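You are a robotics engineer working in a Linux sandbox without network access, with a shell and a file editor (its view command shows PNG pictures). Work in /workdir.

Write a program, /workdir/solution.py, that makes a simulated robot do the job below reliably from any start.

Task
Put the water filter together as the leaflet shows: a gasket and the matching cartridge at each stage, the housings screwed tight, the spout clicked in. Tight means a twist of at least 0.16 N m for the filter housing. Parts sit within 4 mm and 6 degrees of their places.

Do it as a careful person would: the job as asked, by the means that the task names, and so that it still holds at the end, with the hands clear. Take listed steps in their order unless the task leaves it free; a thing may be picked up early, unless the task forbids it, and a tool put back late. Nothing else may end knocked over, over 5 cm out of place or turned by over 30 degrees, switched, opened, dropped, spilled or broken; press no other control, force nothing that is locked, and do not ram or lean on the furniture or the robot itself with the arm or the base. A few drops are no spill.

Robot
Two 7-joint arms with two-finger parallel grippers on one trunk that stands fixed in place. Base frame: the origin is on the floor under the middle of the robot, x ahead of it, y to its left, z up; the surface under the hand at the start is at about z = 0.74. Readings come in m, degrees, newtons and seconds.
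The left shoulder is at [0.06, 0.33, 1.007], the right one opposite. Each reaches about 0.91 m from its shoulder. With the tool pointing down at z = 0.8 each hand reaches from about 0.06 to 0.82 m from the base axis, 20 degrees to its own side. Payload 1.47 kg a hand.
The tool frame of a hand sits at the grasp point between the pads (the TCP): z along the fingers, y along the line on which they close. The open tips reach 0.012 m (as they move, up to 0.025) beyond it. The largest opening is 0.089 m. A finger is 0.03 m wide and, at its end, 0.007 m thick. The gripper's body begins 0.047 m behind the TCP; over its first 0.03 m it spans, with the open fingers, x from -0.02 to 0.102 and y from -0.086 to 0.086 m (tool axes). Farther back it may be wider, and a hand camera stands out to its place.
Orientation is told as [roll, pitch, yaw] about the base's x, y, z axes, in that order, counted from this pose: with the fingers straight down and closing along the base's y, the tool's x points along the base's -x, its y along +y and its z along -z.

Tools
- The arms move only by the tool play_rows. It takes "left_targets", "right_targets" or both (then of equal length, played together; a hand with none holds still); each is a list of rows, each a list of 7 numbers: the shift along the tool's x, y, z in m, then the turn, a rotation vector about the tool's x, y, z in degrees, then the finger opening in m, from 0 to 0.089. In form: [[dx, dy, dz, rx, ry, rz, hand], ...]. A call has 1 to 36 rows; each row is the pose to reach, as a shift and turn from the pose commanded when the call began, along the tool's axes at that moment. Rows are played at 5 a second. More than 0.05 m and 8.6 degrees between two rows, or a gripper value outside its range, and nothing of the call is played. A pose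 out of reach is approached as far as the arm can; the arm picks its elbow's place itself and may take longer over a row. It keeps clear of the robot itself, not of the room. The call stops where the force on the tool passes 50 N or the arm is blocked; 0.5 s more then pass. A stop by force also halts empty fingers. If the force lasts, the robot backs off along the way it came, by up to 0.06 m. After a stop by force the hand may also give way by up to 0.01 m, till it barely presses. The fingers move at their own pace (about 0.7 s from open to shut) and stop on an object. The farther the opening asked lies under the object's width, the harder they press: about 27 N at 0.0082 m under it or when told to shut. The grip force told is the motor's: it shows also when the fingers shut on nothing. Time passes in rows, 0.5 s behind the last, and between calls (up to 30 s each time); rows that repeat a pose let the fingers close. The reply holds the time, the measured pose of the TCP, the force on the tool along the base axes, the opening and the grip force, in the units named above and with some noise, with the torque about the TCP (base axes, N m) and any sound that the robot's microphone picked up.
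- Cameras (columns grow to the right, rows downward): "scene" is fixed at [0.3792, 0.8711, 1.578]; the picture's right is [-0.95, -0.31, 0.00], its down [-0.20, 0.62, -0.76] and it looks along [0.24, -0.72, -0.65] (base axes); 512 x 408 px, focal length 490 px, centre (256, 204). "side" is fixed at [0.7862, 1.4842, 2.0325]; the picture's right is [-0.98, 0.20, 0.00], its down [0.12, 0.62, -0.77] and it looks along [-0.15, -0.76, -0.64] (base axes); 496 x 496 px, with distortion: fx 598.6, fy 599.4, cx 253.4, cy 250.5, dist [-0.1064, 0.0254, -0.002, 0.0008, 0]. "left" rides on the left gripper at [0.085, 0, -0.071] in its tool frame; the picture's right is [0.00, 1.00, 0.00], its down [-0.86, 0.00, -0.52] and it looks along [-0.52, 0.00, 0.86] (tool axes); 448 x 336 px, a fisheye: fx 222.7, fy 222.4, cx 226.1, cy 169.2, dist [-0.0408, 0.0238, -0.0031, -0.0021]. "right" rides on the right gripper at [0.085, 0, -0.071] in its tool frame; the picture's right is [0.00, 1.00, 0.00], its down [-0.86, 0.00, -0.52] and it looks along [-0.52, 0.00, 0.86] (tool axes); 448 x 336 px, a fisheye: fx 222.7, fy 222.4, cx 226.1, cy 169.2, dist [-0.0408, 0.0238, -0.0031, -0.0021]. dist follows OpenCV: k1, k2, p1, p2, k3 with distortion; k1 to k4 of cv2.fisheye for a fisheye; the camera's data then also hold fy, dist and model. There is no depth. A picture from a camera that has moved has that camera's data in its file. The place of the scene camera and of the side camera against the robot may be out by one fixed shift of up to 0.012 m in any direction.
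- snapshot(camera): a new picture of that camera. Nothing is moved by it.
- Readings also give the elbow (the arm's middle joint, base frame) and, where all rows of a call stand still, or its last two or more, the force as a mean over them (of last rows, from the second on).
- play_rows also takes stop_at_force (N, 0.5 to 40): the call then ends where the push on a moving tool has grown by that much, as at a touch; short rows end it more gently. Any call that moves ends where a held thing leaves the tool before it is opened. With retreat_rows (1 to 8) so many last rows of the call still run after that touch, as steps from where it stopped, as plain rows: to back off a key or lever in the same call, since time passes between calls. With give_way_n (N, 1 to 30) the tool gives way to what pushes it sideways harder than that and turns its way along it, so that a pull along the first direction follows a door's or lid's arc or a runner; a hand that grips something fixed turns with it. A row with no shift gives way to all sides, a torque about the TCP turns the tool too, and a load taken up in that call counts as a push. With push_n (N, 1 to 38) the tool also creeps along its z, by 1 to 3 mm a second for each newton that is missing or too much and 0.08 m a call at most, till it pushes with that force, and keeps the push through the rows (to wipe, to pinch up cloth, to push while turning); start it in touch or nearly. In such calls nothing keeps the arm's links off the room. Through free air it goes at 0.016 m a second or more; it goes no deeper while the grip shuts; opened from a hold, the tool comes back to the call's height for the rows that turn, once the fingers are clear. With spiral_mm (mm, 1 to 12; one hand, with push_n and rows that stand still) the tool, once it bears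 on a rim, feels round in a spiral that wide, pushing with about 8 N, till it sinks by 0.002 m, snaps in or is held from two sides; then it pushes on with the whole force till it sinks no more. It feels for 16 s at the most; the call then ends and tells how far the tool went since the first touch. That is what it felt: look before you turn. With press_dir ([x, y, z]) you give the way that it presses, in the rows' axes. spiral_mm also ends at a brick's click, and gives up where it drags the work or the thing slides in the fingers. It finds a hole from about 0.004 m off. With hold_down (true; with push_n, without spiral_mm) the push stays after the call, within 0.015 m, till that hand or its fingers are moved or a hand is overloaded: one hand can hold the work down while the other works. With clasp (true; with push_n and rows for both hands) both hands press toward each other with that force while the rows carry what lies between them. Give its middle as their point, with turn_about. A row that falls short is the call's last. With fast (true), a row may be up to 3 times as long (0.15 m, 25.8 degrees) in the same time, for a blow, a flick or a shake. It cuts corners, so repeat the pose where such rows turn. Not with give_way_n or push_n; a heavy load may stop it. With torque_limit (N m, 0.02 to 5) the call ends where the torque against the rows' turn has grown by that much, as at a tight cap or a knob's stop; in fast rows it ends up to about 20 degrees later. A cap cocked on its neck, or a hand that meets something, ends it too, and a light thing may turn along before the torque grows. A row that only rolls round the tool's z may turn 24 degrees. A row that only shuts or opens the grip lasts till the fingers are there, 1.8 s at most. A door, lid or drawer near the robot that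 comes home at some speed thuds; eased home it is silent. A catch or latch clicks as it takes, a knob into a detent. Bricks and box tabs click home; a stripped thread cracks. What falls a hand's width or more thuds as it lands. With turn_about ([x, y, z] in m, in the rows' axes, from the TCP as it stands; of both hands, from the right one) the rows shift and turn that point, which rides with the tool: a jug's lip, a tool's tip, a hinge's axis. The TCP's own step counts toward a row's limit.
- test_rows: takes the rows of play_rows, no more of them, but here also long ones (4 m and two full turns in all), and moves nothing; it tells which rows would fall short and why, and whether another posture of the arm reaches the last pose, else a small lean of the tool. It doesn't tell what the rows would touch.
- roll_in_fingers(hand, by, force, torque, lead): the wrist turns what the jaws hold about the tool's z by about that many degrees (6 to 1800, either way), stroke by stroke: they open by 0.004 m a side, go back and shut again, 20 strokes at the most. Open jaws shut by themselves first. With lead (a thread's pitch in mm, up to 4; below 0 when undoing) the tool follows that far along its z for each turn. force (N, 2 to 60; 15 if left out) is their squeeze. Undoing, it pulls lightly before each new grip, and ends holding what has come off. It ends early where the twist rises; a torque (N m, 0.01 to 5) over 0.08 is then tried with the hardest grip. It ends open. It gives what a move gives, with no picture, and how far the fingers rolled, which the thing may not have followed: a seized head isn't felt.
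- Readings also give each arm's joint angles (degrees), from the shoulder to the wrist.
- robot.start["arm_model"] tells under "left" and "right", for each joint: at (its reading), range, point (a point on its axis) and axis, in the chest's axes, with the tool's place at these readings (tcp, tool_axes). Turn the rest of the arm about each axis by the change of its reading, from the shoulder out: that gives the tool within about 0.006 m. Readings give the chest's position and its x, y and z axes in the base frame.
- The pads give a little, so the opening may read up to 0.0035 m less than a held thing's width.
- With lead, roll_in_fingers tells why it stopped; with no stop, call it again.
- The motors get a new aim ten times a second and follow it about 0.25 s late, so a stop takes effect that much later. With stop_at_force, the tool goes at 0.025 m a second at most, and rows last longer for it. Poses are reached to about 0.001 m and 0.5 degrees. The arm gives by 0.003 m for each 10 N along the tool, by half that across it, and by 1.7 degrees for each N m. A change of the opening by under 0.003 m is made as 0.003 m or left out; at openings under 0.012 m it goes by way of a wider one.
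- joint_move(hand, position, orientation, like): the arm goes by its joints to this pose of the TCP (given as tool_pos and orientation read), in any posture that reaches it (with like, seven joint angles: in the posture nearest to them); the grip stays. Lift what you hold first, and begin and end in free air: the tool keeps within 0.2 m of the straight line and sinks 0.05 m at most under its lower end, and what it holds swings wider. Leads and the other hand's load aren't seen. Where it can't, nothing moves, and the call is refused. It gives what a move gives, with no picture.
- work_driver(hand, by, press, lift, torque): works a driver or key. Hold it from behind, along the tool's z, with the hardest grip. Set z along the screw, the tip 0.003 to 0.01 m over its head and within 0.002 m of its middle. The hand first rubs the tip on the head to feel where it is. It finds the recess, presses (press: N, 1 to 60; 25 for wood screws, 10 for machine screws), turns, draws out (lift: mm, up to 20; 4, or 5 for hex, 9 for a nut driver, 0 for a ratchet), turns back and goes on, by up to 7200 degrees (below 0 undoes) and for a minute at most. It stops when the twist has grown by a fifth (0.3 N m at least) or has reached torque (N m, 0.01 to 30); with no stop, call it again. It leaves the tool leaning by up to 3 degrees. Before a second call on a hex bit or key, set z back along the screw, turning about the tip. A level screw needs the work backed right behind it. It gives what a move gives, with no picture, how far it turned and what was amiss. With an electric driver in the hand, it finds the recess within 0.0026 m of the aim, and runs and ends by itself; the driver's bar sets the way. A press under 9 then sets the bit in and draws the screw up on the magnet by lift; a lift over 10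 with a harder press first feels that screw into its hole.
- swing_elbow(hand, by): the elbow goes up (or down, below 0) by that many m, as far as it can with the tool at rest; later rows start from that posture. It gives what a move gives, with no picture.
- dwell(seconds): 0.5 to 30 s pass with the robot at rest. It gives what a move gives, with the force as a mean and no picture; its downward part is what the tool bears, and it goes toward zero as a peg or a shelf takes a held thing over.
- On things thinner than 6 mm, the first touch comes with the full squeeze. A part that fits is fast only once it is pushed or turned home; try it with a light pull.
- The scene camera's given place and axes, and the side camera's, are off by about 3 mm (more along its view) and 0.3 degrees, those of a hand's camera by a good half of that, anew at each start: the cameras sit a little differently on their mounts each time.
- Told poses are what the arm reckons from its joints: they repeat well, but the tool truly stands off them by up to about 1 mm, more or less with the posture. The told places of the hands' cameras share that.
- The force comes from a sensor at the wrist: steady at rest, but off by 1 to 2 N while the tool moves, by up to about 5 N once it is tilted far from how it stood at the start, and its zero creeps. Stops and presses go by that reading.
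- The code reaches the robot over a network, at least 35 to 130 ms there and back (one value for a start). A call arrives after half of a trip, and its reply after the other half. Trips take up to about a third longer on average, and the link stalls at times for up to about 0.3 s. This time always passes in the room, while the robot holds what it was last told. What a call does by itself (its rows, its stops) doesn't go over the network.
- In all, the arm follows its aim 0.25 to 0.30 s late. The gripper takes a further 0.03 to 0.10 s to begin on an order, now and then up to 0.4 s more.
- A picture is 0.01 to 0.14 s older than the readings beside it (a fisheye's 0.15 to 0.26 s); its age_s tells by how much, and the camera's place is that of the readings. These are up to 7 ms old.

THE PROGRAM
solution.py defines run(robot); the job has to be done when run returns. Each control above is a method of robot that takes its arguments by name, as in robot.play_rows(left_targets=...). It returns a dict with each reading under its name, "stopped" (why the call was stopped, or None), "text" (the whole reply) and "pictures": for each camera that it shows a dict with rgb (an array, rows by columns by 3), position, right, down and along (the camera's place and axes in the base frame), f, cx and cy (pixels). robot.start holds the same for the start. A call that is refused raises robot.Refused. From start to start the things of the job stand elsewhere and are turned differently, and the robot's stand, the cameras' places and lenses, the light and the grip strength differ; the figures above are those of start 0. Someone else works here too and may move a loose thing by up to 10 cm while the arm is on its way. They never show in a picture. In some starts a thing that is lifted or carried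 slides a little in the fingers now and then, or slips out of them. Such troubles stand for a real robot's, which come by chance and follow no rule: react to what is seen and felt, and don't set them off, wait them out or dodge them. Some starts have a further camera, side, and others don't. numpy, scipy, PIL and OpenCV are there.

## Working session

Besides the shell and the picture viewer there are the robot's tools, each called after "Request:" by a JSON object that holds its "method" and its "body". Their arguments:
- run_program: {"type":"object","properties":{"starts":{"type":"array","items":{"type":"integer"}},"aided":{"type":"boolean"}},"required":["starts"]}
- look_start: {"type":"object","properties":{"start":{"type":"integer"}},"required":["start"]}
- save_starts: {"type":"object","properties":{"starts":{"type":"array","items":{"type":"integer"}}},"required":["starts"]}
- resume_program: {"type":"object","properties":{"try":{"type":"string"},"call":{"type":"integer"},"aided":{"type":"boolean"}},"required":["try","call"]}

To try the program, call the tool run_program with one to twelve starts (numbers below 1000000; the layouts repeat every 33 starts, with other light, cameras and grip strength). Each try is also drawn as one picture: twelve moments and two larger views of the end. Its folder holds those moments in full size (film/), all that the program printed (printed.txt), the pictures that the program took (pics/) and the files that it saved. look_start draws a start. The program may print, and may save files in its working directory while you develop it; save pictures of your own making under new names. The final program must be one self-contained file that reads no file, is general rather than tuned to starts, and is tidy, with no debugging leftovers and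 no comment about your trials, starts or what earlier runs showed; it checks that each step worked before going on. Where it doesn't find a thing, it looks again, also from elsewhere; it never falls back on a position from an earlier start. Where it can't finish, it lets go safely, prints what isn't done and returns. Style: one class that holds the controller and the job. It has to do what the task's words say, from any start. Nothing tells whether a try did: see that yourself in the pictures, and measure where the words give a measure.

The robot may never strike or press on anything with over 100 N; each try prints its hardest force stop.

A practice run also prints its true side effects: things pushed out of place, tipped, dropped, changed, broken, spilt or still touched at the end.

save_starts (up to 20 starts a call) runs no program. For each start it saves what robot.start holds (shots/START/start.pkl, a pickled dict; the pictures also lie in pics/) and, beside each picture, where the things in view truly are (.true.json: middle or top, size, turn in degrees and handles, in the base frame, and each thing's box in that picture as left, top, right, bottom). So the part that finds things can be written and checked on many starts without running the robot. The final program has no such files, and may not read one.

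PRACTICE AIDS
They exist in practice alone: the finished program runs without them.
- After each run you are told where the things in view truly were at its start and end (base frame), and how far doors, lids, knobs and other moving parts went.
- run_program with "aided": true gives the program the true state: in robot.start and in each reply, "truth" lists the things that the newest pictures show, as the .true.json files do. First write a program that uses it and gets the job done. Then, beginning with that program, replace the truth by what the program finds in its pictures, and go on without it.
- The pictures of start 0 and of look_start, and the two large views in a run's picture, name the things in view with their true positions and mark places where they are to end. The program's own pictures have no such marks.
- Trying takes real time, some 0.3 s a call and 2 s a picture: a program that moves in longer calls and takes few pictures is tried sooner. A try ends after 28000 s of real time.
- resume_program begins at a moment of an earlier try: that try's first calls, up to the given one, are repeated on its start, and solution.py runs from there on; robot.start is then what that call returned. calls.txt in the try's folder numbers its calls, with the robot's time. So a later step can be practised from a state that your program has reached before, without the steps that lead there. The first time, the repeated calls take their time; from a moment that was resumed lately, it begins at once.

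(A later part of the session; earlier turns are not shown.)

```bash
cd /workdir; sed -n '/fit_spout/,$p' runs/073_start371/log.txt | cut -c1-220 | tail -n 120
```

```text
     v95 spout NO 4 ev 0.99 0.26 0.25 sc 0.38 [495.1 -458.9 763.0] tilt 81.4
     v95 spout NO 4 ev 0.99 0.31 0.24 sc 0.44 [522.9 -455.7 763.8] tilt 84.6
     v95 spout NO 4 ev 0.77 0.46 0.31 sc 0.62 [796.7 -64.4 793.8] tilt 80.8
     v95 spout NO 4 ev 0.99 0.27 0.23 sc 0.39 [549.8 -461.9 760.1] tilt 104.0
     v95 spout NO 4 ev 0.99 0.31 0.31 sc 0.46 [532.4 -455.0 766.2] tilt 106.7
     v95 spout NO 4 ev 0.99 0.30 0.06 sc 0.32 [547.5 -453.7 798.3] tilt 84.0
     v95 spout NO 4 ev 0.99 0.29 0.12 sc 0.35 [570.1 -467.7 765.7] tilt 107.3
   832/556 scan (0.35, (0, 35, 75, 120), 0.3, 0.63) {}
     v99 tray OK 4 ev 0.84 0.93 0.86 sc 1.36 [718.4 422.0 740.0] tilt 0.0
     v99 gasket OK 4 ev 0.99 0.79 1.00 sc 1.29 [676.6 429.0 754.9] tilt 0.0
     v99 gasket OK 4 ev 0.99 0.85 1.00 sc 1.35 [690.6 515.4 755.0] tilt 0.0
     v99 gasket OK 4 ev 0.99 0.84 1.00 sc 1.34 [662.9 342.7 754.9] tilt 0.0
     v99 sediment OK 4 ev 0.99 0.92 0.65 sc 1.25 [754.7 391.1 791.5] tilt 0.0
     v99 carbon OK 4 ev 0.99 0.92 0.63 sc 1.24 [745.1 329.0 791.5] tilt 0.0
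     v99 mineral OK 4 ev 0.99 0.96 0.87 sc 1.40 [773.3 502.1 791.4] tilt 0.0
     v99 spout NO 4 ev 0.93 0.27 0.18 sc 0.36 [597.5 236.9 764.3] tilt 104.9
     v99 spout NO 4 ev 0.99 0.33 0.12 sc 0.39 [588.3 236.2 793.3] tilt 74.5
     v99 spout NO 4 ev 0.99 0.36 0.14 sc 0.43 [585.5 270.1 794.5] tilt 77.1
     v99 spout NO 4 ev 0.99 0.32 0.16 sc 0.39 [473.2 248.0 794.9] tilt 74.1
     v99 spout NO 4 ev 0.90 0.27 0.01 sc 0.27 [669.0 235.2 792.0] tilt 81.1
   866/573 scan (0, (15, 55, 95), 0.34, 0.7) {}
     v102 spout NO 3 ev 0.84 0.29 0.29 sc 0.43 [598.8 18.7 762.2] tilt 103.2
     v102 spout NO 3 ev 0.78 0.30 0.19 sc 0.40 [600.1 127.7 759.3] tilt 98.6
     v102 spout NO 3 ev 0.90 0.26 0.28 sc 0.40 [597.1 -8.8 766.5] tilt 98.5
     v102 spout NO 3 ev 0.85 0.33 0.30 sc 0.48 [598.7 96.3 761.0] tilt 105.3
     v102 spout NO 3 ev 0.83 0.29 0.27 sc 0.43 [599.6 74.2 763.2] tilt 108.9
     v102 spout NO 3 ev 0.34 0.33 0.06 sc 0.36 [687.5 126.3 745.5] tilt 92.3
     v102 spout NO 3 ev 0.34 0.40 0.00 sc 0.40 [685.4 202.5 748.2] tilt 86.5
   888/582 scan (-0.35, (15, 55, 95), 0.34, 0.7) {}
     v105 tray OK 3 ev 0.72 0.95 0.95 sc 1.42 [712.7 -245.3 740.0] tilt 0.0
     v105 housing OK 3 ev 0.89 0.86 0.50 sc 1.12 [736.5 -336.1 804.5] tilt 0.0
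     v105 housing OK 3 ev 0.96 0.81 0.46 sc 1.04 [742.8 -247.6 804.5] tilt 0.0
     v105 housing OK 3 ev 0.99 0.77 0.49 sc 1.02 [749.0 -159.5 804.5] tilt 0.0
     v105 spout NO 3 ev 0.99 0.38 0.02 sc 0.39 [653.9 -193.1 839.1] tilt 11.7
     v105 spout NO 3 ev 0.99 0.40 0.20 sc 0.50 [571.7 -452.2 798.5] tilt 86.2
     v105 spout NO 3 ev 0.99 0.37 0.12 sc 0.43 [571.6 -435.5 794.1] tilt 77.3
     v105 spout NO 3 ev 0.99 0.27 0.24 sc 0.39 [561.5 -457.8 760.7] tilt 98.9
     v105 spout NO 3 ev 0.99 0.28 0.30 sc 0.44 [535.8 -455.0 763.6] tilt 99.9
     v105 spout NO 3 ev 0.99 0.29 0.30 sc 0.45 [536.2 -451.7 767.7] tilt 100.9
     v105 spout NO 3 ev 0.99 0.27 0.27 sc 0.41 [550.6 -452.2 767.0] tilt 105.5
     v105 spout NO 3 ev 0.99 0.37 0.17 sc 0.46 [527.4 -454.1 760.4] tilt 77.1
     v105 spout NO 3 ev 0.99 0.30 0.16 sc 0.38 [496.5 -459.9 762.4] tilt 78.1
     v105 spout NO 3 ev 0.99 0.27 0.17 sc 0.36 [537.0 -461.0 762.4] tilt 83.1
     v105 spout NO 3 ev 0.99 0.27 0.27 sc 0.41 [485.0 -455.4 761.7] tilt 76.3
     v105 spout NO 3 ev 0.67 0.25 0.19 sc 0.35 [607.2 -75.2 759.6] tilt 102.2
     v105 spout NO 3 ev 0.99 0.30 0.26 sc 0.44 [491.7 -464.5 750.3] tilt 100.5
   906/593 scan (0.35, (15, 55, 95), 0.34, 0.7) {}
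     v108 tray OK 3 ev 0.95 0.99 0.92 sc 1.45 [718.8 421.9 740.0] tilt 0.0
     v108 gasket OK 3 ev 0.99 0.77 0.99 sc 1.27 [676.9 428.7 755.0] tilt 0.0
     v108 gasket OK 3 ev 0.99 0.81 0.99 sc 1.30 [690.7 515.4 755.0] tilt 0.0
     v108 gasket OK 3 ev 0.99 0.81 0.99 sc 1.31 [663.4 342.6 755.0] tilt 0.0
     v108 sediment OK 3 ev 0.99 0.95 0.72 sc 1.30 [755.0 391.2 791.5] tilt 0.0
     v108 carbon OK 3 ev 0.99 0.88 0.75 sc 1.25 [745.8 329.2 791.5] tilt 0.0
     v108 mineral OK 3 ev 0.99 0.95 0.89 sc 1.40 [773.3 502.3 791.5] tilt 0.0
     v108 spout NO 3 ev 0.99 0.30 0.03 sc 0.31 [664.5 474.6 852.4] tilt 12.7
     v108 spout NO 3 ev 0.99 0.25 0.21 sc 0.36 [532.8 629.2 764.3] tilt 104.6
     v108 spout NO 3 ev 0.81 0.30 0.07 sc 0.33 [604.9 242.8 765.3] tilt 104.0
     v108 spout NO 3 ev 0.99 0.26 0.18 sc 0.35 [744.3 634.6 762.2] tilt 80.0
     v108 spout NO 3 ev 0.94 0.32 -0.03 sc 0.31 [469.9 299.0 759.1] tilt 77.3
!! Trouble: no spout is to be found.
     v111 base OK 1 ev 0.97 0.97 0.97 sc 1.46 [643.7 89.6 740.0] tilt 0.0
     v111 spout NO 2 ev 0.97 0.30 0.05 sc 0.32 [644.7 -43.6 873.1] tilt 1.3
   952/613 scan (0, (15, 55, 95), 0.34, 0.7) {}
     v114 spout NO 3 ev 0.39 0.33 0.11 sc 0.39 [687.9 125.1 745.3] tilt 92.1
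     v114 spout NO 3 ev 0.82 0.27 0.19 sc 0.37 [598.3 23.8 762.1] tilt 102.7
     v114 spout NO 3 ev 0.41 0.36 0.10 sc 0.41 [687.8 150.3 745.5] tilt 93.3
     v114 spout NO 3 ev 0.38 0.56 0.10 sc 0.61 [686.8 196.0 747.3] tilt 87.7
     v114 spout NO 3 ev 0.37 0.29 0.08 sc 0.33 [687.2 72.2 746.0] tilt 92.2
     v114 spout NO 3 ev 0.42 0.29 0.16 sc 0.37 [685.2 163.2 752.1] tilt 92.0
   964/624 scan (-0.35, (15, 55, 95), 0.34, 0.7) {}
   977/628 SWING from right J[-137, 47, 139, 132, -29, 87, -119] [359.7 -420.4 1039.9] [-0. -0. -1.]
   981/629 STRAIGHTEN right J[-137, 47, 139, 132, -29, 87, -119] J[-2, -33, -10, 134, -6, 78, -143]
     v117 tray OK 3 ev 0.72 0.98 0.95 sc 1.46 [713.1 -245.2 740.0] tilt 0.0
     v117 housing OK 3 ev 0.89 0.87 0.42 sc 1.09 [736.6 -335.9 804.5] tilt 0.0
     v117 housing OK 3 ev 0.97 0.81 0.44 sc 1.03 [743.0 -247.7 804.5] tilt 0.0
     v117 housing OK 3 ev 0.99 0.79 0.48 sc 1.03 [749.4 -159.7 804.5] tilt 0.0
     v117 spout NO 3 ev 0.99 0.36 -0.00 sc 0.36 [663.2 -196.4 837.0] tilt 3.0
     v117 spout NO 3 ev 0.99 0.31 0.30 sc 0.46 [535.2 -453.1 766.4] tilt 101.7
     v117 spout NO 3 ev 0.99 0.28 0.31 sc 0.44 [559.7 -462.2 759.0] tilt 98.3
     v117 spout NO 3 ev 0.99 0.38 0.18 sc 0.47 [572.3 -454.8 798.7] tilt 86.4
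     v117 spout NO 3 ev 0.99 0.31 0.23 sc 0.42 [561.6 -452.8 765.9] tilt 100.7
     v117 spout NO 3 ev 0.99 0.29 0.21 sc 0.40 [537.0 -461.7 761.7] tilt 79.1
     v117 spout NO 3 ev 0.99 0.26 0.21 sc 0.36 [528.2 -453.9 762.1] tilt 77.7
     v117 spout NO 3 ev 0.99 0.40 0.19 sc 0.50 [572.5 -461.0 796.2] tilt 80.2
     v117 spout NO 3 ev 0.99 0.31 0.19 sc 0.40 [494.8 -459.4 762.9] tilt 76.9
     v117 spout NO 3 ev 0.99 0.33 0.16 sc 0.41 [571.3 -449.7 796.7] tilt 75.9
     v117 spout NO 3 ev 0.99 0.32 0.20 sc 0.42 [553.4 -456.2 759.2] tilt 100.3
   988/638 scan (0.35, (15, 55, 95), 0.34, 0.7) {}
     v120 tray OK 3 ev 0.95 0.96 0.91 sc 1.41 [718.5 421.7 740.0] tilt 0.0
     v120 gasket OK 3 ev 0.99 0.79 0.99 sc 1.29 [677.3 428.6 755.0] tilt 0.0
     v120 gasket OK 3 ev 0.99 0.76 0.99 sc 1.26 [691.2 515.0 755.0] tilt 0.0
     v120 gasket OK 3 ev 0.99 0.82 1.00 sc 1.32 [663.3 342.6 755.0] tilt 0.0
     v120 sediment OK 3 ev 0.99 0.92 0.69 sc 1.27 [754.8 391.0 791.5] tilt 0.0
     v120 carbon OK 3 ev 0.99 0.91 0.73 sc 1.28 [745.7 328.9 791.5] tilt 0.0
     v120 mineral OK 3 ev 0.99 0.95 0.87 sc 1.38 [773.5 501.5 791.5] tilt 0.0
     v120 spout NO 3 ev 0.98 0.27 -0.02 sc 0.26 [674.7 470.6 830.9] tilt 2.5
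     v120 spout NO 3 ev 0.99 0.26 0.19 sc 0.35 [537.2 627.9 765.9] tilt 103.8
     v120 spout NO 3 ev 0.99 0.27 0.22 sc 0.38 [534.4 632.6 761.6] tilt 99.9
   1011/649 scan (0, (0, 35, 75, 120), 0.3, 0.63) {}
   1032/661 scan (-0.35, (0, 35, 75, 120), 0.3, 0.63) {}
     v128 tray OK 4 ev 0.67 0.89 0.91 sc 1.35 [713.0 -245.4 740.0] tilt 0.0
     v128 housing OK 4 ev 0.99 0.84 0.52 sc 1.09 [737.1 -336.0 804.5] tilt 0.0
     v128 housing OK 4 ev 0.99 0.81 0.47 sc 1.04 [743.3 -247.6 804.5] tilt 0.0
     v128 housing OK 4 ev 0.99 0.82 0.39 sc 1.02 [749.4 -159.4 804.5] tilt 0.0
     v128 spout NO 4 ev 0.99 0.28 -0.04 sc 0.26 [663.0 -199.9 832.9] tilt 3.7
     v128 spout NO 4 ev 0.63 0.29 0.35 sc 0.46 [822.8 -72.1 764.5] tilt 104.4
     v128 spout NO 4 ev 0.76 0.46 0.31 sc 0.61 [790.1 -68.0 799.0] tilt 85.1
     v128 spout NO 4 ev 0.99 0.34 0.15 sc 0.42 [561.6 -464.3 792.9] tilt 70.7
     v128 spout NO 4 ev 0.99 0.29 0.32 sc 0.45 [532.9 -457.1 762.1] tilt 98.8
     v128 spout NO 4 ev 0.99 0.36 0.15 sc 0.43 [567.5 -462.4 793.3] tilt 73.1
     v128 spout NO 4 ev 0.99 0.27 0.30 sc 0.42 [494.9 -459.6 760.8] tilt 81.2
     v128 spout NO 4 ev 0.99 0.32 0.13 sc 0.39 [563.3 -450.8 797.5] tilt 87.2
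     v128 spout NO 4 ev 0.77 0.46 0.34 sc 0.62 [795.0 -66.0 795.0] tilt 75.3
     v128 spout NO 4 ev 0.99 0.31 0.19 sc 0.40 [523.9 -456.2 758.8] tilt 74.8
     v128 spout NO 4 ev 0.99 0.28 0.33 sc 0.45 [531.6 -454.1 764.4] tilt 107.3
     v128 spout OK 4 ev 0.63 0.32 0.42 sc 0.53 [805.4 -106.3 793.5] tilt 73.0
!! Trouble: there is no way to take the spout.
1070/676 clear_hands(<bound method Dbg.set_down of <<run_path>.X object at 0x7fa9101b9160>>,) cpu 247
!! Not done: click the spout in.
1073/678 real 1313
```

```bash
cd /workdir; sed -n '/fit_spout/,$p' runs/073_start390/log.txt | cut -c1-220 | tail -n 90; cat dev/x71.py
```

```text
     v132 spout NO 4 ev 0.99 0.29 0.18 sc 0.38 [446.3 -189.1 801.4] tilt 84.1
     v132 spout NO 4 ev 0.59 0.28 0.15 sc 0.35 [777.0 -183.1 801.5] tilt 85.2
!! Trouble: no spout is to be found.
     v135 base OK 1 ev 0.97 0.97 0.97 sc 1.46 [644.1 -12.7 740.0] tilt 0.0
     v135 spout NO 2 ev 0.94 0.25 -0.07 sc 0.21 [643.7 -145.9 866.0] tilt 0.7
   1123/690 scan (0, (0, 35, 75, 120), 0.3, 0.63) {}
     v139 spout NO 4 ev 0.89 0.42 0.19 sc 0.52 [815.8 137.3 761.4] tilt 104.9
     v139 spout NO 4 ev 0.82 0.47 0.15 sc 0.55 [820.2 146.9 756.4] tilt 101.8
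     v139 spout NO 4 ev 0.80 0.32 0.23 sc 0.44 [811.7 147.9 765.3] tilt 104.1
     v139 spout NO 4 ev 0.99 0.26 0.26 sc 0.40 [474.2 17.8 764.9] tilt 80.9
   1140/704 scan (0.35, (0, 35, 75, 120), 0.3, 0.63) {}
   1160/712 SWING from left J[77, -55, -51, 128, -45, 87, -140] [438.0 335.0 1040.1] [ 0.1  0.  -1. ]
   1163/713 STRAIGHTEN left J[105, -48, -83, 108, -53, 76, -145] J[-11, -24, -11, 128, -4, 76, -145]
     v143 tray OK 4 ev 0.84 0.87 0.89 sc 1.31 [702.0 334.8 740.0] tilt 0.0
     v143 gasket OK 4 ev 0.99 0.83 1.00 sc 1.32 [665.8 425.1 755.0] tilt 0.0
     v143 gasket OK 4 ev 0.99 0.81 1.00 sc 1.31 [660.3 337.4 755.0] tilt 0.0
     v143 gasket OK 4 ev 0.99 0.84 1.00 sc 1.34 [654.7 249.9 755.0] tilt 0.0
     v143 sediment OK 4 ev 0.99 0.88 0.76 sc 1.26 [736.7 313.2 791.5] tilt 0.0
     v143 carbon OK 4 ev 0.99 0.87 0.65 sc 1.19 [752.6 225.3 791.5] tilt 0.0
     v143 mineral OK 4 ev 0.99 0.91 0.88 sc 1.35 [725.7 376.4 791.5] tilt 0.0
     v143 spout NO 4 ev 0.99 0.27 -0.01 sc 0.26 [635.7 380.7 847.6] tilt 17.0
     v143 spout NO 4 ev 0.68 0.59 0.05 sc 0.62 [821.3 138.7 759.8] tilt 103.1
     v143 spout NO 4 ev 0.74 0.51 0.29 sc 0.65 [785.7 135.0 799.8] tilt 86.2
     v143 spout NO 4 ev 0.69 0.56 0.28 sc 0.70 [793.8 141.8 793.5] tilt 75.7
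     v143 spout NO 4 ev 0.75 0.38 0.30 sc 0.53 [829.2 178.1 762.4] tilt 107.8
     v143 spout NO 4 ev 0.80 0.38 0.20 sc 0.48 [791.9 192.8 794.2] tilt 84.7
     v143 spout NO 4 ev 0.71 0.51 0.31 sc 0.67 [786.1 140.5 800.6] tilt 82.9
     v143 spout NO 4 ev 0.74 0.51 0.28 sc 0.64 [828.5 153.8 764.2] tilt 102.4
     v143 spout NO 4 ev 0.81 0.35 0.11 sc 0.40 [786.7 200.6 798.2] tilt 84.6
     v143 spout NO 4 ev 0.99 0.26 0.17 sc 0.35 [465.3 176.4 802.4] tilt 86.3
     v143 spout NO 4 ev 0.92 0.31 0.12 sc 0.37 [603.2 144.4 762.8] tilt 105.3
     v143 spout NO 4 ev 0.87 0.36 0.04 sc 0.38 [792.2 216.5 796.1] tilt 79.3
   1170/722 scan (-0.35, (0, 35, 75, 120), 0.3, 0.63) {}
   1200/731 SWING from right J[-110, 50, 129, 128, -41, 82, -147] [438.3 -354.1 1040.0] [ 0.1 -0.  -1. ]
   1205/732 STRAIGHTEN right J[-78, 40, 92, 109, -45, 70, -152] J[-2, -33, -10, 134, -5, 78, -143]
     v147 tray OK 4 ev 0.69 0.85 0.86 sc 1.28 [704.9 -340.4 740.0] tilt 0.0
     v147 housing OK 4 ev 0.96 0.82 0.42 sc 1.03 [734.9 -428.5 804.5] tilt 0.0
     v147 housing OK 4 ev 0.99 0.73 0.47 sc 0.97 [734.8 -253.0 804.5] tilt 0.0
     v147 housing OK 4 ev 0.99 0.71 0.36 sc 0.89 [720.4 -343.7 774.6] tilt 91.2
     v147 spout NO 4 ev 0.99 0.27 -0.02 sc 0.25 [652.3 -297.9 832.4] tilt 1.5
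     v147 spout NO 4 ev 0.99 0.29 0.15 sc 0.37 [556.4 -549.6 800.3] tilt 89.9
     v147 spout NO 4 ev 0.99 0.37 0.14 sc 0.45 [564.0 -545.2 797.6] tilt 85.2
     v147 spout NO 4 ev 0.99 0.27 0.16 sc 0.35 [562.2 -565.5 798.8] tilt 92.0
     v147 spout NO 4 ev 0.99 0.26 0.23 sc 0.38 [526.8 -562.9 749.5] tilt 83.5
     v147 spout NO 4 ev 0.99 0.30 0.21 sc 0.41 [525.2 -557.1 756.9] tilt 74.8
     v147 spout NO 4 ev 0.99 0.27 0.17 sc 0.36 [602.3 -561.2 792.3] tilt 79.6
     v147 spout NO 4 ev 0.99 0.27 0.17 sc 0.36 [593.9 -545.9 800.3] tilt 82.8
     v147 spout NO 4 ev 0.99 0.34 0.14 sc 0.41 [555.5 -545.6 800.4] tilt 90.6
   1211/741 scan (0, (15, 55, 95), 0.34, 0.7) {}
     v150 spout NO 3 ev 0.86 0.38 0.32 sc 0.55 [594.6 -67.1 787.8] tilt 79.6
     v150 spout NO 3 ev 0.99 0.26 0.24 sc 0.38 [511.3 1.7 752.0] tilt 98.0
   1232/750 scan (0.35, (15, 55, 95), 0.34, 0.7) {}
     v153 tray OK 3 ev 0.90 0.88 0.91 sc 1.33 [701.4 334.8 740.0] tilt 0.0
     v153 gasket OK 3 ev 0.99 0.79 0.99 sc 1.29 [665.6 425.2 755.0] tilt 0.0
     v153 gasket OK 3 ev 0.99 0.85 1.00 sc 1.35 [660.0 337.3 755.0] tilt 0.0
     v153 gasket OK 3 ev 0.99 0.86 1.00 sc 1.35 [654.6 250.0 755.0] tilt 0.0
     v153 sediment OK 3 ev 0.99 0.90 0.81 sc 1.31 [736.2 313.3 791.5] tilt 0.0
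     v153 carbon OK 3 ev 0.99 0.87 0.74 sc 1.24 [752.5 225.2 791.5] tilt 0.0
     v153 mineral OK 3 ev 0.99 0.91 0.87 sc 1.35 [725.1 375.9 791.5] tilt 0.0
     v153 spout NO 3 ev 0.99 0.31 0.04 sc 0.33 [650.5 380.4 832.4] tilt 5.9
     v153 spout NO 3 ev 0.83 0.49 0.15 sc 0.57 [798.9 131.6 797.3] tilt 75.0
     v153 spout NO 3 ev 0.99 0.30 0.21 sc 0.41 [532.1 529.8 766.6] tilt 105.6
     v153 spout NO 3 ev 0.58 0.31 0.15 sc 0.39 [609.2 142.8 763.4] tilt 100.4
     v153 spout NO 3 ev 0.75 0.43 0.17 sc 0.52 [799.8 154.3 795.5] tilt 67.8
     v153 spout NO 3 ev 0.99 0.25 0.15 sc 0.33 [535.5 533.5 761.8] tilt 79.6
     v153 spout NO 3 ev 0.90 0.44 0.14 sc 0.51 [796.4 150.8 801.5] tilt 82.5
     v153 spout NO 3 ev 0.97 0.27 0.16 sc 0.35 [463.3 226.2 768.5] tilt 104.1
     v153 spout NO 3 ev 0.94 0.29 0.14 sc 0.36 [725.8 146.1 788.8] tilt 80.0
     v153 spout NO 3 ev 0.99 0.26 0.20 sc 0.36 [551.1 537.1 761.3] tilt 78.5
   1249/761 scan (-0.35, (15, 55, 95), 0.34, 0.7) {}
     v156 tray OK 3 ev 0.84 0.91 0.87 sc 1.34 [704.1 -340.6 740.0] tilt 0.0
     v156 housing OK 3 ev 0.91 0.76 0.50 sc 1.01 [734.2 -428.6 804.5] tilt 0.0
     v156 housing OK 3 ev 0.99 0.71 0.56 sc 0.99 [733.4 -253.1 804.5] tilt 0.0
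     v156 housing OK 3 ev 0.98 0.70 0.40 sc 0.90 [720.1 -344.3 772.4] tilt 90.8
     v156 spout NO 3 ev 0.99 0.38 -0.03 sc 0.36 [650.8 -296.8 835.9] tilt 3.3
     v156 spout NO 3 ev 0.99 0.31 0.30 sc 0.46 [579.7 -563.3 795.6] tilt 80.2
     v156 spout NO 3 ev 0.99 0.34 0.27 sc 0.48 [579.5 -555.2 797.3] tilt 86.8
     v156 spout NO 3 ev 0.99 0.38 0.20 sc 0.48 [579.7 -535.5 794.0] tilt 87.6
     v156 spout NO 3 ev 0.99 0.26 0.28 sc 0.41 [563.3 -561.1 759.9] tilt 94.8
     v156 spout NO 3 ev 0.99 0.36 0.13 sc 0.42 [531.4 -559.8 750.3] tilt 87.0
     v156 spout NO 3 ev 0.99 0.41 0.17 sc 0.49 [570.8 -549.5 798.4] tilt 88.1
     v156 spout NO 3 ev 0.99 0.37 0.18 sc 0.45 [527.2 -554.5 758.2] tilt 74.5
     v156 spout NO 3 ev 0.99 0.29 0.27 sc 0.42 [492.8 -564.8 748.0] tilt 97.0
     v156 spout NO 3 ev 0.99 0.31 0.23 sc 0.43 [543.5 -561.5 761.7] tilt 79.9
     v156 spout NO 3 ev 0.99 0.25 0.23 sc 0.37 [502.5 -562.9 749.9] tilt 94.5
     v156 spout NO 3 ev 0.99 0.47 0.17 sc 0.56 [570.5 -560.8 795.6] tilt 78.8
!! Trouble: no spout is to be found.
1272/772 clear_hands(<bound method Dbg.set_down of <<run_path>.X object at 0x7f8999db5160>>,) cpu 311
!! Not done: click the spout in.
1283/774 real 1545

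class X(Dbg):
    n=0; trace=[]
    def command(s,name,**k):
        r=super().command(name,**k)
        if name!='snapshot': s.trace.append((s.t(),s.tag,name,list(s.joints('right')),s.pose('right'),s.gap('right'),s.table_middle,s.readings['right_elbow'],s.readings['right_wrist_force'],getattr(s,'lastposes',None))); s.lastposes=None
        return r
    def rows(s,hand,poses):
        s.lastposes=poses if hand=='right' else None
        return super().rows(hand,poses)
    def hover(s,hand,berth,*a):
        if not s.n: s.rng=np.random.default_rng(int(s.robot.start['pictures']['left']['rgb'].sum()))
        if berth.kind=='spout' and s.n<2 and not a and angle_between(s.load[hand].axes[:,2],-UP)<32:
            rng=s.rng; s.n+=1
            holder=[moved(new_part('spout',SPOUT_HOLDER),pose_of(t)).foot for t in s.known('tray') if t.foot[1]<s.table_middle][0]
            p=at_height(holder+(berth.foot-holder)*rng.uniform(0.45,0.95),0.815)
            for _,frame in s.placements(hand,s.load[hand],berth,32)[:4]:
                if s.travel(hand,*s.upright_at(hand,p,frame)): break
            else: log('   CANNOT'); return super().hover(hand,berth,*a)
            at=s.held(hand).foot; s.last_seen=at; s.load[hand]=None; s.set_fingers(hand,0.03); s.command('dwell',seconds=3.0)
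            log('   DROP',mm(at))
            raise RuntimeError('dropped')
        return super().hover(hand,berth,*a)
    def close_on(s,hand,kind,p,frame):
        s.pending=(p,frame); super().close_on(hand,kind,p,frame)
    bad=0
    def find_socket(s,hand):
        if not s.bad and angle_between(s.load[hand].axes[:,2],-UP)>35:
            s.bad=1; sw=turn([0,1,0],np.degrees(s.rng.choice([-1,1])*s.rng.uniform(0.011,0.014)/np.linalg.norm(s.load[hand].foot))); c=np.array([0,0,0.015])
            s.load[hand]=moved(s.load[hand],(c-sw@c,sw)); log('   SPOILT')
        super().find_socket(hand)
    def lift(s,hand):
        l=s.load[hand]
        if l.kind=='spout': log('   HOLD at',mm(inverse(pose_of(l))[0]),'closing',inverse(pose_of(l))[1][:,1],'fingers',inverse(pose_of(l))[1][:,2])
        super().lift(hand)
    def steps(s): S=super().steps(); return S[:1]+S[-1:]
def print(*a): log('!!',*a); builtins.print(*a) if 'Trouble' not in a[0] else 0
def run(robot):
    s=X(robot); go(s,s.assemble); pickle.dump((s.trace,robot.start['arm_model']),open('trace.pkl','wb'))
```

```bash
cd /workdir; sed -n '/fit_spout/,$p' runs/073_start371/log.txt | grep -v "^     v" | cut -c1-220 | head -n 90
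```

```text
84/57 fit_spout() cpu 14
   100/72 grip right spout lean 2 twist 163 gap 0.0087 25.9 miss [-0.1 0.2 -0.4] Fz 0.1
   HOLD at [-12.0 0.0 172.0] closing [-0. -1.  0.] fingers [ 0.  0. -1.]
   DROP [647.8 -56.8 814.8]
!! Trouble: dropped.
   119/85 scan (0, (15, 55, 95), 0.34, 0.7) {}
   130/96 scan (-0.35, (15, 55, 95), 0.34, 0.7) {}
   144/100 SWING from right J[-137, 48, 139, 132, -29, 88, -119] [359.7 -419.8 1040.2] [-0. -0. -1.]
   148/101 STRAIGHTEN right J[-137, 48, 139, 132, -29, 87, -119] J[-2, -33, -10, 134, -5, 78, -144]
   173/116 SWING from right J[19, -25, -4, 140, 13, 35, -31] [493.4 -195.9 1040.2] [ 0.4  0.3 -0.9]
   175/117 STRAIGHTEN right J[34, -6, -13, 151, 44, 6, -59] J[-16, -32, 0, 134, 0, 78, -23]
   184/124 grip right spout lean 31 twist 196 gap 0.0087 25.8 miss [0.3 -0.0 0.5] Fz 0.7
   HOLD at [-0.0 -19.1 93.0] closing [-1.  0.  0.] fingers [ 0.   0.9 -0.5]
   186/125 SET DOWN
       fit_load v34 1 1 score 0.81 tilt 0.8
       fit_load v34 5 5 score 0.80 tilt 0.7
     in hand change True [-3.5 -0.6 3.3] [ 0.2 -0.9 -0.3]
   SPOILT
   210/140 lower to [775.0] got [640.7 -36.3 774.6] F [0.0, -0.3, -0.1] gap 0.0087 25.5 lean 52 twist 348
   218/146 lower to [781.0] got [645.8 -42.6 788.6] F [0.3, -0.3, 0.5] gap 0.0087 26.2 lean 52 twist 349
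   222/149 lower to [781.0] got [646.5 -43.0 788.3] F [0.1, -0.5, 0.5] gap 0.0087 25.6 lean 52 twist 349
   230/155 lower to [781.0] got [643.0 -44.7 784.7] F [0.8, -0.3, 4.2] gap 0.0087 25.8 lean 52 twist 349
   239/161 lower to [781.0] got [644.9 -42.4 784.1] F [1.3, -1.2, 3.7] gap 0.0093 26.2 lean 52 twist 349
   243/164 lower to [781.0] got [645.0 -45.8 783.7] F [0.6, -0.6, 3.2] gap 0.0087 25.9 lean 52 twist 349
   251/170 lower to [781.0] got [647.0 -43.1 783.3] F [0.9, -0.4, 3.4] gap 0.0087 25.9 lean 52 twist 349
   259/176 lower to [781.0] got [640.3 -44.7 783.3] F [1.1, -0.1, 3.3] gap 0.0087 25.6 lean 52 twist 349
!! Trouble: the spout doesn't go into its socket.
   HOLD at [-0.0 -21.2 79.1] closing [-1. -0.  0.] fingers [-0.   0.8 -0.6]
   261/177 SET DOWN
       fit_load v37 1 1 score 0.36 tilt 0.5
       fit_load v37 7 17 score 1.01 tilt 22.2
       fit_load v37 5 5 score 1.00 tilt 22.2
     in hand change False [26.4 0.4 -18.7] [-0.1 22.1  0.1]
   295/195 lower to [775.0] got [638.9 -38.1 789.8] F [1.0, -0.5, 1.4] gap 0.0087 25.4 lean 74 twist 9
   303/201 lower to [781.0] got [645.0 -43.0 789.0] F [0.7, -0.3, 1.0] gap 0.0087 26.0 lean 75 twist 8
   311/207 lower to [781.0] got [646.3 -41.5 789.0] F [0.8, -0.4, 1.0] gap 0.0087 25.8 lean 74 twist 8
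   319/213 lower to [781.0] got [643.0 -44.7 788.9] F [0.7, -0.4, 1.4] gap 0.0087 26.3 lean 74 twist 9
   323/216 lower to [781.0] got [643.8 -41.9 788.9] F [0.6, -0.3, 1.3] gap 0.0087 25.7 lean 74 twist 8
   331/222 lower to [781.0] got [647.1 -44.0 788.7] F [0.4, -0.5, 0.9] gap 0.0087 25.7 lean 74 twist 9
   339/228 lower to [781.0] got [647.7 -40.4 788.6] F [0.6, -0.3, 1.2] gap 0.0087 26.0 lean 74 twist 9
   347/234 lower to [781.0] got [642.0 -45.8 788.7] F [0.9, 0.0, 0.9] gap 0.0087 25.6 lean 74 twist 9
!! Trouble: the spout doesn't go into its socket.
   HOLD at [0.2 -24.3 86.4] closing [-1.  0.  0.] fingers [-0.   1.  -0.3]
   349/235 SET DOWN
       fit_load v40 1 1 score 0.73 tilt 4.2
       fit_load v40 5 5 score 0.74 tilt 4.2
     in hand change True [1.1 0.7 -6.8] [-0.   3.9  0.2]
   382/256 lower to [775.0] got [641.9 -36.2 789.9] F [1.2, -0.2, 0.7] gap 0.0087 25.9 lean 78 twist 349
   390/262 lower to [781.0] got [642.9 -44.0 789.0] F [0.9, -0.6, 0.5] gap 0.0087 25.8 lean 78 twist 349
   397/268 lower to [781.0] got [645.8 -44.7 788.9] F [0.9, -0.6, 0.3] gap 0.0087 25.8 lean 78 twist 350
   403/272 lower to [781.0] got [641.8 -44.2 789.0] F [0.9, -0.5, 0.7] gap 0.0087 25.9 lean 78 twist 350
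   410/278 lower to [781.0] got [642.9 -41.2 789.0] F [1.2, -0.4, 0.8] gap 0.0087 25.6 lean 78 twist 349
   418/284 lower to [781.0] got [643.7 -45.4 788.7] F [1.0, -0.3, 0.5] gap 0.0087 25.6 lean 78 twist 349
   426/290 lower to [781.0] got [646.4 -44.5 788.5] F [1.3, -0.4, 1.0] gap 0.0087 25.8 lean 78 twist 350
   434/296 lower to [781.0] got [637.6 -44.4 781.2] F [1.1, -0.3, 0.0] gap 0.0087 25.9 lean 78 twist 349
   436/297 lower to [769.0] got [637.8 -44.3 773.6] F [1.4, -0.1, 1.0] gap 0.0087 25.8 lean 78 twist 349
       fit_load v42 1 1 score 0.55 tilt 5.6
       fit_load v42 7 17 score 0.78 tilt 9.4
       fit_load v42 5 5 score 0.71 tilt 8.7
     in hand change True [1.9 -0.5 -11.2] [ 0.1  8.4 -0.3]
!! Trouble: the spout went down beside its socket.
   HOLD at [0.5 -24.1 82.0] closing [-1. -0.  0.] fingers [-0.   1.  -0.1]
   449/304 SET DOWN
       fit_load v45 1 1 score 0.78 tilt 1.7
       fit_load v45 5 5 score 0.76 tilt 1.6
     in hand change True [-0.8 0.1 -1.8] [0.  1.7 0.1]
   474/323 lower to [775.0] got [638.6 -36.0 789.7] F [1.4, -0.2, 1.4] gap 0.0087 25.6 lean 88 twist 359
   482/329 lower to [781.0] got [640.2 -44.1 788.9] F [1.2, 0.0, 0.9] gap 0.0087 25.5 lean 88 twist 359
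   489/335 lower to [781.0] got [642.0 -43.3 788.7] F [1.1, -0.1, 0.9] gap 0.0087 25.6 lean 88 twist 359
   497/341 lower to [781.0] got [637.6 -44.7 788.8] F [0.5, -0.2, 1.3] gap 0.0087 25.9 lean 88 twist 359
   501/344 lower to [781.0] got [639.5 -43.5 789.2] F [0.9, -0.3, 1.6] gap 0.0087 25.5 lean 88 twist 359
   509/350 lower to [781.0] got [639.9 -46.8 789.3] F [0.9, -0.4, 1.4] gap 0.0087 25.8 lean 88 twist 359
   516/356 lower to [781.0] got [643.3 -43.6 789.6] F [1.0, -0.8, 1.4] gap 0.0087 26.1 lean 87 twist 359
   524/362 lower to [781.0] got [636.9 -45.3 789.8] F [1.2, -0.1, 0.7] gap 0.0087 26.4 lean 88 twist 359
!! Trouble: the spout doesn't go into its socket.
   HOLD at [0.5 -24.7 81.1] closing [-1. -0.  0.] fingers [-0.  1. -0.]
   526/363 SET DOWN
       fit_load v48 1 1 score 0.70 tilt 1.0
       fit_load v48 5 5 score 0.81 tilt 2.9
     in hand change True [-0.2 0.0 -3.3] [0.  2.9 0.2]
   542/376 lower to [728.8] got [523.5 -17.0 740.1] F [0.7, -0.3, 1.4] gap 0.0087 25.4 lean 88 twist 358
   549/381 SWING from right J[131, 37, -76, 157, 41, -54, -160] [445.5 -38.0 1040.4] [ 1.   0.3 -0. ]
   554/382 joint_move ['heard: thud']
   554/382 STRAIGHTEN right J[100, 73, -35, 141, 56, -70, -138] J[-2, -33, -10, 134, -6, 78, -143]
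   557/384 play_rows ['heard: thud']
!! Trouble: the spout is not where it was.
   562/392 scan (0, (0, 35, 75, 120), 0.3, 0.63) {}
   583/408 scan (-0.35, (0, 35, 75, 120), 0.3, 0.63) {}
   595/412 SWING from right J[-136, 48, 138, 132, -29, 88, -118] [359.9 -419.9 1039.9] [-0. -0. -1.]
   599/413 STRAIGHTEN right J[-136, 48, 138, 132, -29, 88, -118] J[-2, -33, -10, 134, -6, 78, -143]
```

```bash
cd /workdir; sed -n '/fit_spout/,$p' runs/073_start390/log.txt | grep -v "^     v" | cut -c1-220 | head -n 110
```

```text
86/57 fit_spout() cpu 15
   103/72 grip right spout lean 1 twist 176 gap 0.0087 28.4 miss [-0.4 0.1 -0.1] Fz 1.0
   HOLD at [-12.0 0.0 172.0] closing [-0. -1.  0.] fingers [ 0.  0. -1.]
   DROP [647.7 -168.3 814.6]
!! Trouble: dropped.
   128/86 scan (0, (15, 55, 95), 0.34, 0.7) {}
   164/109 grip right spout lean 15 twist 183 gap 0.0087 27.9 miss [0.1 -0.5 -0.6] Fz 0.1
   HOLD at [0.0 20.5 107.5] closing [ 1. -0.  0.] fingers [-0.  -1.  -0.3]
   166/110 SET DOWN
       fit_load v31 1 1 score 0.73 tilt 1.0
       fit_load v31 5 5 score 0.74 tilt 1.0
     in hand change True [-1.2 -0.6 0.0] [ 0.   1.1 -0.3]
   SPOILT
   200/131 lower to [775.0] got [640.9 -137.0 788.4] F [0.2, 0.4, 0.8] gap 0.0087 28.0 lean 83 twist 358
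   208/137 lower to [781.0] got [643.8 -144.5 788.9] F [0.2, 0.2, 0.3] gap 0.0087 28.1 lean 83 twist 359
   216/143 lower to [781.0] got [646.4 -144.7 789.0] F [0.3, 0.0, 0.1] gap 0.0087 27.9 lean 83 twist 359
   224/149 lower to [781.0] got [640.6 -146.5 780.9] F [0.5, -0.5, -0.5] gap 0.0087 27.5 lean 83 twist 359
   226/150 lower to [769.0] got [641.8 -146.5 774.4] F [1.0, -0.7, 0.1] gap 0.0092 27.8 lean 83 twist 359
       fit_load v33 1 1 score 0.74 tilt 1.9
       fit_load v33 5 5 score 0.72 tilt 1.8
     in hand change True [-0.2 -0.2 3.9] [ 0.  -2.1  0. ]
   241/161 SWING from right J[68, 10, -49, 153, 3, -63, -173] [562.2 -167.3 1039.8] [ 1.   0.3 -0.1]
   244/162 STRAIGHTEN right J[54, 49, -34, 145, 10, -86, -152] J[-2, -33, -10, 134, -6, 78, -143]
   258/175 grip right spout lean 2 twist 265 gap 0.0087 27.9 miss [0.0 -0.2 -0.6] Fz 0.3
   HOLD at [-12.0 0.0 172.0] closing [-0. -1.  0.] fingers [ 0.  0. -1.]
   DROP [645.6 -157.7 814.9]
!! Trouble: dropped.
   285/189 scan (0, (0, 35, 75, 120), 0.3, 0.63) {}
   313/209 SWING from right J[20, -26, -9, 142, 1, 31, -10] [505.0 -233.6 1040.0] [ 0.5  0.2 -0.8]
   315/210 STRAIGHTEN right J[43, -7, -28, 154, 26, 0, -31] J[-16, -32, 0, 134, 0, 78, -9]
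   324/217 grip right spout lean 32 twist 190 gap 0.0092 27.6 miss [-0.1 -0.6 0.5] Fz 0.4
   HOLD at [0.0 19.1 93.0] closing [ 1. -0.  0.] fingers [-0.  -0.9 -0.5]
   326/218 SET DOWN
       fit_load v47 1 1 score 0.80 tilt 1.7
       fit_load v47 5 5 score 0.79 tilt 1.7
     in hand change True [-4.1 -0.8 4.0] [ 0.2 -1.4 -0.3]
   351/235 lower to [775.0] got [643.9 -137.4 789.5] F [0.2, 0.0, 0.7] gap 0.0087 27.9 lean 58 twist 344
   359/241 lower to [781.0] got [645.4 -144.9 788.7] F [0.4, -0.6, 0.9] gap 0.0087 27.7 lean 58 twist 344
   367/247 lower to [781.0] got [646.2 -144.5 788.8] F [0.9, 0.4, 0.8] gap 0.0087 28.3 lean 59 twist 344
   374/253 lower to [781.0] got [641.4 -146.6 788.8] F [0.3, -0.5, 0.8] gap 0.0087 27.7 lean 58 twist 344
   382/259 lower to [781.0] got [645.7 -142.5 788.5] F [0.5, -0.3, 0.9] gap 0.0087 27.9 lean 59 twist 344
   390/265 lower to [781.0] got [645.7 -147.3 787.9] F [-0.1, -0.5, 0.4] gap 0.0087 28.0 lean 59 twist 344
   398/271 lower to [781.0] got [649.8 -145.1 787.6] F [0.6, -0.3, 0.3] gap 0.0087 28.1 lean 59 twist 344
   406/277 lower to [781.0] got [639.8 -144.8 780.5] F [0.5, -0.3, -0.3] gap 0.0087 27.8 lean 58 twist 344
   408/278 lower to [769.0] got [640.0 -145.5 772.4] F [0.7, 0.0, -0.4] gap 0.0087 27.7 lean 58 twist 344
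       fit_load v49 1 1 score 0.46 tilt 2.2
       fit_load v49 7 17 score 0.77 tilt 13.1
       fit_load v49 5 5 score 0.76 tilt 13.1
     in hand change False [7.0 -0.1 -16.1] [-0.1 13.   0. ]
!! Trouble: the spout went down beside its socket.
   HOLD at [0.5 25.2 86.7] closing [ 1. -0.  0.] fingers [ 0.  -0.9 -0.3]
   423/285 SET DOWN
       fit_load v52 1 1 score 0.88 tilt 0.4
       fit_load v52 5 5 score 0.90 tilt 0.4
     in hand change True [-1.0 1.1 -1.1] [-0.1  0.1  0.4]
   447/303 lower to [775.0] got [639.9 -138.6 790.4] F [0.4, -0.1, 0.4] gap 0.0087 27.5 lean 72 twist 366
   451/306 lower to [781.0] got [643.2 -146.2 789.1] F [0.1, -0.1, 0.5] gap 0.0087 27.9 lean 71 twist 367
   457/311 lower to [781.0] got [646.1 -143.2 788.5] F [0.2, 0.0, 0.0] gap 0.0087 27.7 lean 72 twist 366
   465/317 lower to [781.0] got [643.5 -144.9 788.7] F [0.1, -0.6, 0.3] gap 0.0087 27.9 lean 72 twist 367
   473/323 lower to [781.0] got [643.7 -143.5 788.8] F [0.4, 0.3, 0.8] gap 0.0087 28.0 lean 72 twist 367
   481/329 lower to [781.0] got [645.0 -147.1 788.5] F [0.1, 0.3, 0.6] gap 0.0087 27.4 lean 72 twist 367
   485/332 lower to [781.0] got [648.4 -143.0 788.3] F [-0.3, -0.2, 0.3] gap 0.0087 27.7 lean 72 twist 367
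   493/338 lower to [781.0] got [639.3 -147.7 780.8] F [0.2, 0.0, -0.4] gap 0.0087 27.8 lean 71 twist 367
   495/339 lower to [769.0] got [639.5 -148.0 773.1] F [-0.1, -0.4, 0.0] gap 0.0087 28.2 lean 72 twist 367
       fit_load v54 1 1 score 0.55 tilt 2.9
       fit_load v54 7 17 score 0.75 tilt 8.7
       fit_load v54 5 5 score 0.73 tilt 8.2
     in hand change True [17.1 -1.3 -9.4] [ 0.1  8.4 -0.5]
!! Trouble: the spout went down beside its socket.
   HOLD at [0.4 25.0 97.4] closing [ 1. -0.  0.] fingers [ 0.  -1.  -0.2]
   508/346 SET DOWN
       fit_load v57 1 1 score 0.44 tilt 0.5
       fit_load v57 7 17 score 0.53 tilt 5.7
       fit_load v57 5 5 score 0.84 tilt 1.3
     in hand change True [-14.2 0.3 -1.5] [ 0.  -1.2  0.1]
   533/362 lower to [775.0] got [641.1 -137.5 788.6] F [0.1, -0.4, 0.6] gap 0.0087 27.8 lean 79 twist 358
   541/368 lower to [781.0] got [643.7 -145.3 788.9] F [0.5, 0.2, 0.9] gap 0.0087 28.1 lean 79 twist 359
   548/374 lower to [781.0] got [646.3 -144.7 788.9] F [0.3, -0.4, 0.6] gap 0.0087 27.9 lean 79 twist 358
   556/380 lower to [781.0] got [642.9 -145.2 789.0] F [0.4, -0.6, -0.1] gap 0.0087 28.0 lean 79 twist 358
   560/383 lower to [781.0] got [643.0 -144.3 788.7] F [0.2, -0.1, 0.6] gap 0.0087 27.8 lean 79 twist 359
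   568/389 lower to [781.0] got [644.2 -147.4 788.5] F [-0.1, -0.5, -0.1] gap 0.0087 27.8 lean 79 twist 358
   572/392 lower to [781.0] got [647.3 -144.7 788.3] F [0.5, -0.3, -0.1] gap 0.0087 28.1 lean 79 twist 358
   581/398 lower to [781.0] got [638.4 -146.3 780.4] F [0.3, -0.2, -0.6] gap 0.0087 27.7 lean 79 twist 359
   583/399 lower to [769.0] got [638.2 -146.7 773.2] F [0.5, -0.4, 0.4] gap 0.0087 27.7 lean 78 twist 358
       fit_load v59 1 1 score 0.49 tilt 2.8
       fit_load v59 7 17 score 0.73 tilt 10.0
       fit_load v59 5 5 score 0.69 tilt 9.7
     in hand change True [-3.4 0.4 -14.8] [0.  9.3 0.1]
!! Trouble: the spout went down beside its socket.
   HOLD at [0.1 22.6 74.5] closing [1. 0. 0.] fingers [ 0. -1. -0.]
   598/406 SET DOWN
   604/409 lower to [728.9] got [501.7 11.4 744.4] F [0.7, 0.1, 0.1] gap 0.0087 27.9 lean 78 twist 350
   611/414 SWING from right J[145, 33, -84, 152, 50, -39, -175] [435.4 -6.8 1039.9] [ 0.9  0.3 -0.2]
   615/415 STRAIGHTEN right J[90, 53, -26, 143, 50, -69, -155] J[-2, -33, -11, 134, -6, 78, -143]
!! Trouble: the spout is not where it was.
   630/426 scan (0, (15, 55, 95), 0.34, 0.7) {}
   644/436 scan (0.35, (15, 55, 95), 0.34, 0.7) {}
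   669/449 scan (-0.35, (15, 55, 95), 0.34, 0.7) {}
   691/460 scan (0, (0, 35, 75, 120), 0.3, 0.63) {}
   713/472 scan (0.35, (0, 35, 75, 120), 0.3, 0.63) {}
   734/480 SWING from left J[74, -53, -51, 128, -43, 84, -142] [437.8 334.6 1040.0] [ 0.1  0.  -1. ]
   736/481 STRAIGHTEN left J[104, -45, -84, 109, -50, 73, -146] J[-11, -24, -10, 128, -4, 76, -145]
   743/490 scan (-0.35, (0, 35, 75, 120), 0.3, 0.63) {}
   770/499 SWING from right J[65, -47, -49, 129, -38, 80, -149] [438.6 -354.5 1039.7] [ 0.1 -0.  -1. ]
   772/500 STRAIGHTEN right J[100, -34, -89, 110, -39, 66, -156] J[-2, -33, -10, 134, -6, 78, -143]
!! Trouble: no spout is to be found.
   802/518 scan (0, (0, 35, 75, 120), 0.3, 0.63) {}
   819/532 scan (0.35, (0, 35, 75, 120), 0.3, 0.63) {}
   837/540 SWING from left J[77, -56, -51, 128, -45, 87, -140] [437.7 334.6 1039.9] [ 0.1 -0.  -1. ]
   840/541 STRAIGHTEN left J[105, -48, -83, 108, -52, 75, -145] J[-12, -24, -10, 128, -4, 76, -145]
```

```bash
cd /workdir; diff -r src_070 src
```

```text
diff -r src_070/a_head.py src/a_head.py
66c66
<             "spout": (0.04, 0.0, 0.009), **dict.fromkeys(CARTRIDGES, (0.048, 0.02, 0.035))}
---
>             "spout": (0.032, 0.0, 0.009), **dict.fromkeys(CARTRIDGES, (0.048, 0.02, 0.035))}
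77c77,78
<          + [(0.085, 0, way * lean, (0, 90, 180, 270)) for way in (1, -1) for lean in (60, 75, 90, 105)],
---
>          + [(drop, 0, way * lean, ALL_ROUND) for drop in (0.045, 0.065, 0.085, 0.105, 0.12)
>             for way in (1, -1) for lean in (60, 75, 90, 105)],
diff -r src_070/e_handling.py src/e_handling.py
5c5,8
<         """How awkward it is to stand at this pose, to rise from it and to back off; infinite if it can't be done."""
---
>         """How awkward it is to stand at this pose, to rise from it and to back off; infinite if it can't be done.
> 
>         The spout is so thin that the fingertips have to come very near to what it lies on.
>         """
11c14
<         if room < 0.0015:
---
>         if room < (0.0005 if load.kind == "spout" else 0.0015):
45c48,51
<         """How awkward it is to take the part as this load; a ring also has to lie well between the pads."""
---
>         """How awkward it is to take the part as this load.
> 
>         A ring also has to lie well between the pads, and a lying spout is best balanced near its middle.
>         """
51c57,58
<         return (self.effort(hand, p, frame, self.lift_for(part), load, part) + doubt
---
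>         overhang = abs(middle(load)[0]) * (part.kind == "spout" and lean_of(part) > 45)
>         return (self.effort(hand, p, frame, self.lift_for(part), load, part) + doubt + 200 * overhang
179a187,189
>                     seated = self.upright_at(hand, berth.foot)
>                     if self.clearance(hand, [seated], gripper_spheres(self.gap(hand)))[0] < 0:
>                         return False
diff -r src_070/f_job.py src/f_job.py
117c117
<         The stem's place is well known along the line on which the fingers close, and less well across it.
---
>         A spout that misses the middle may have swung in the fingers, and so may go down beside the socket.
123c123
<         for i, j in sorted(product(range(-4, 5), (0, 1, -1)), key=lambda place: np.hypot(place[0], 1.5 * place[1])):
---
>         for i, j in ((0, 0), (-1, 0), (1, 0), (0, 1), (0, -1), (-2, 0), (2, 0)):
127a128,131
>                 if i or j:
>                     self.inspect_load(hand)
>                 if np.linalg.norm((self.held(hand).foot - over)[:2]) > 0.008:
>                     raise RuntimeError("the spout went down beside its socket")
```

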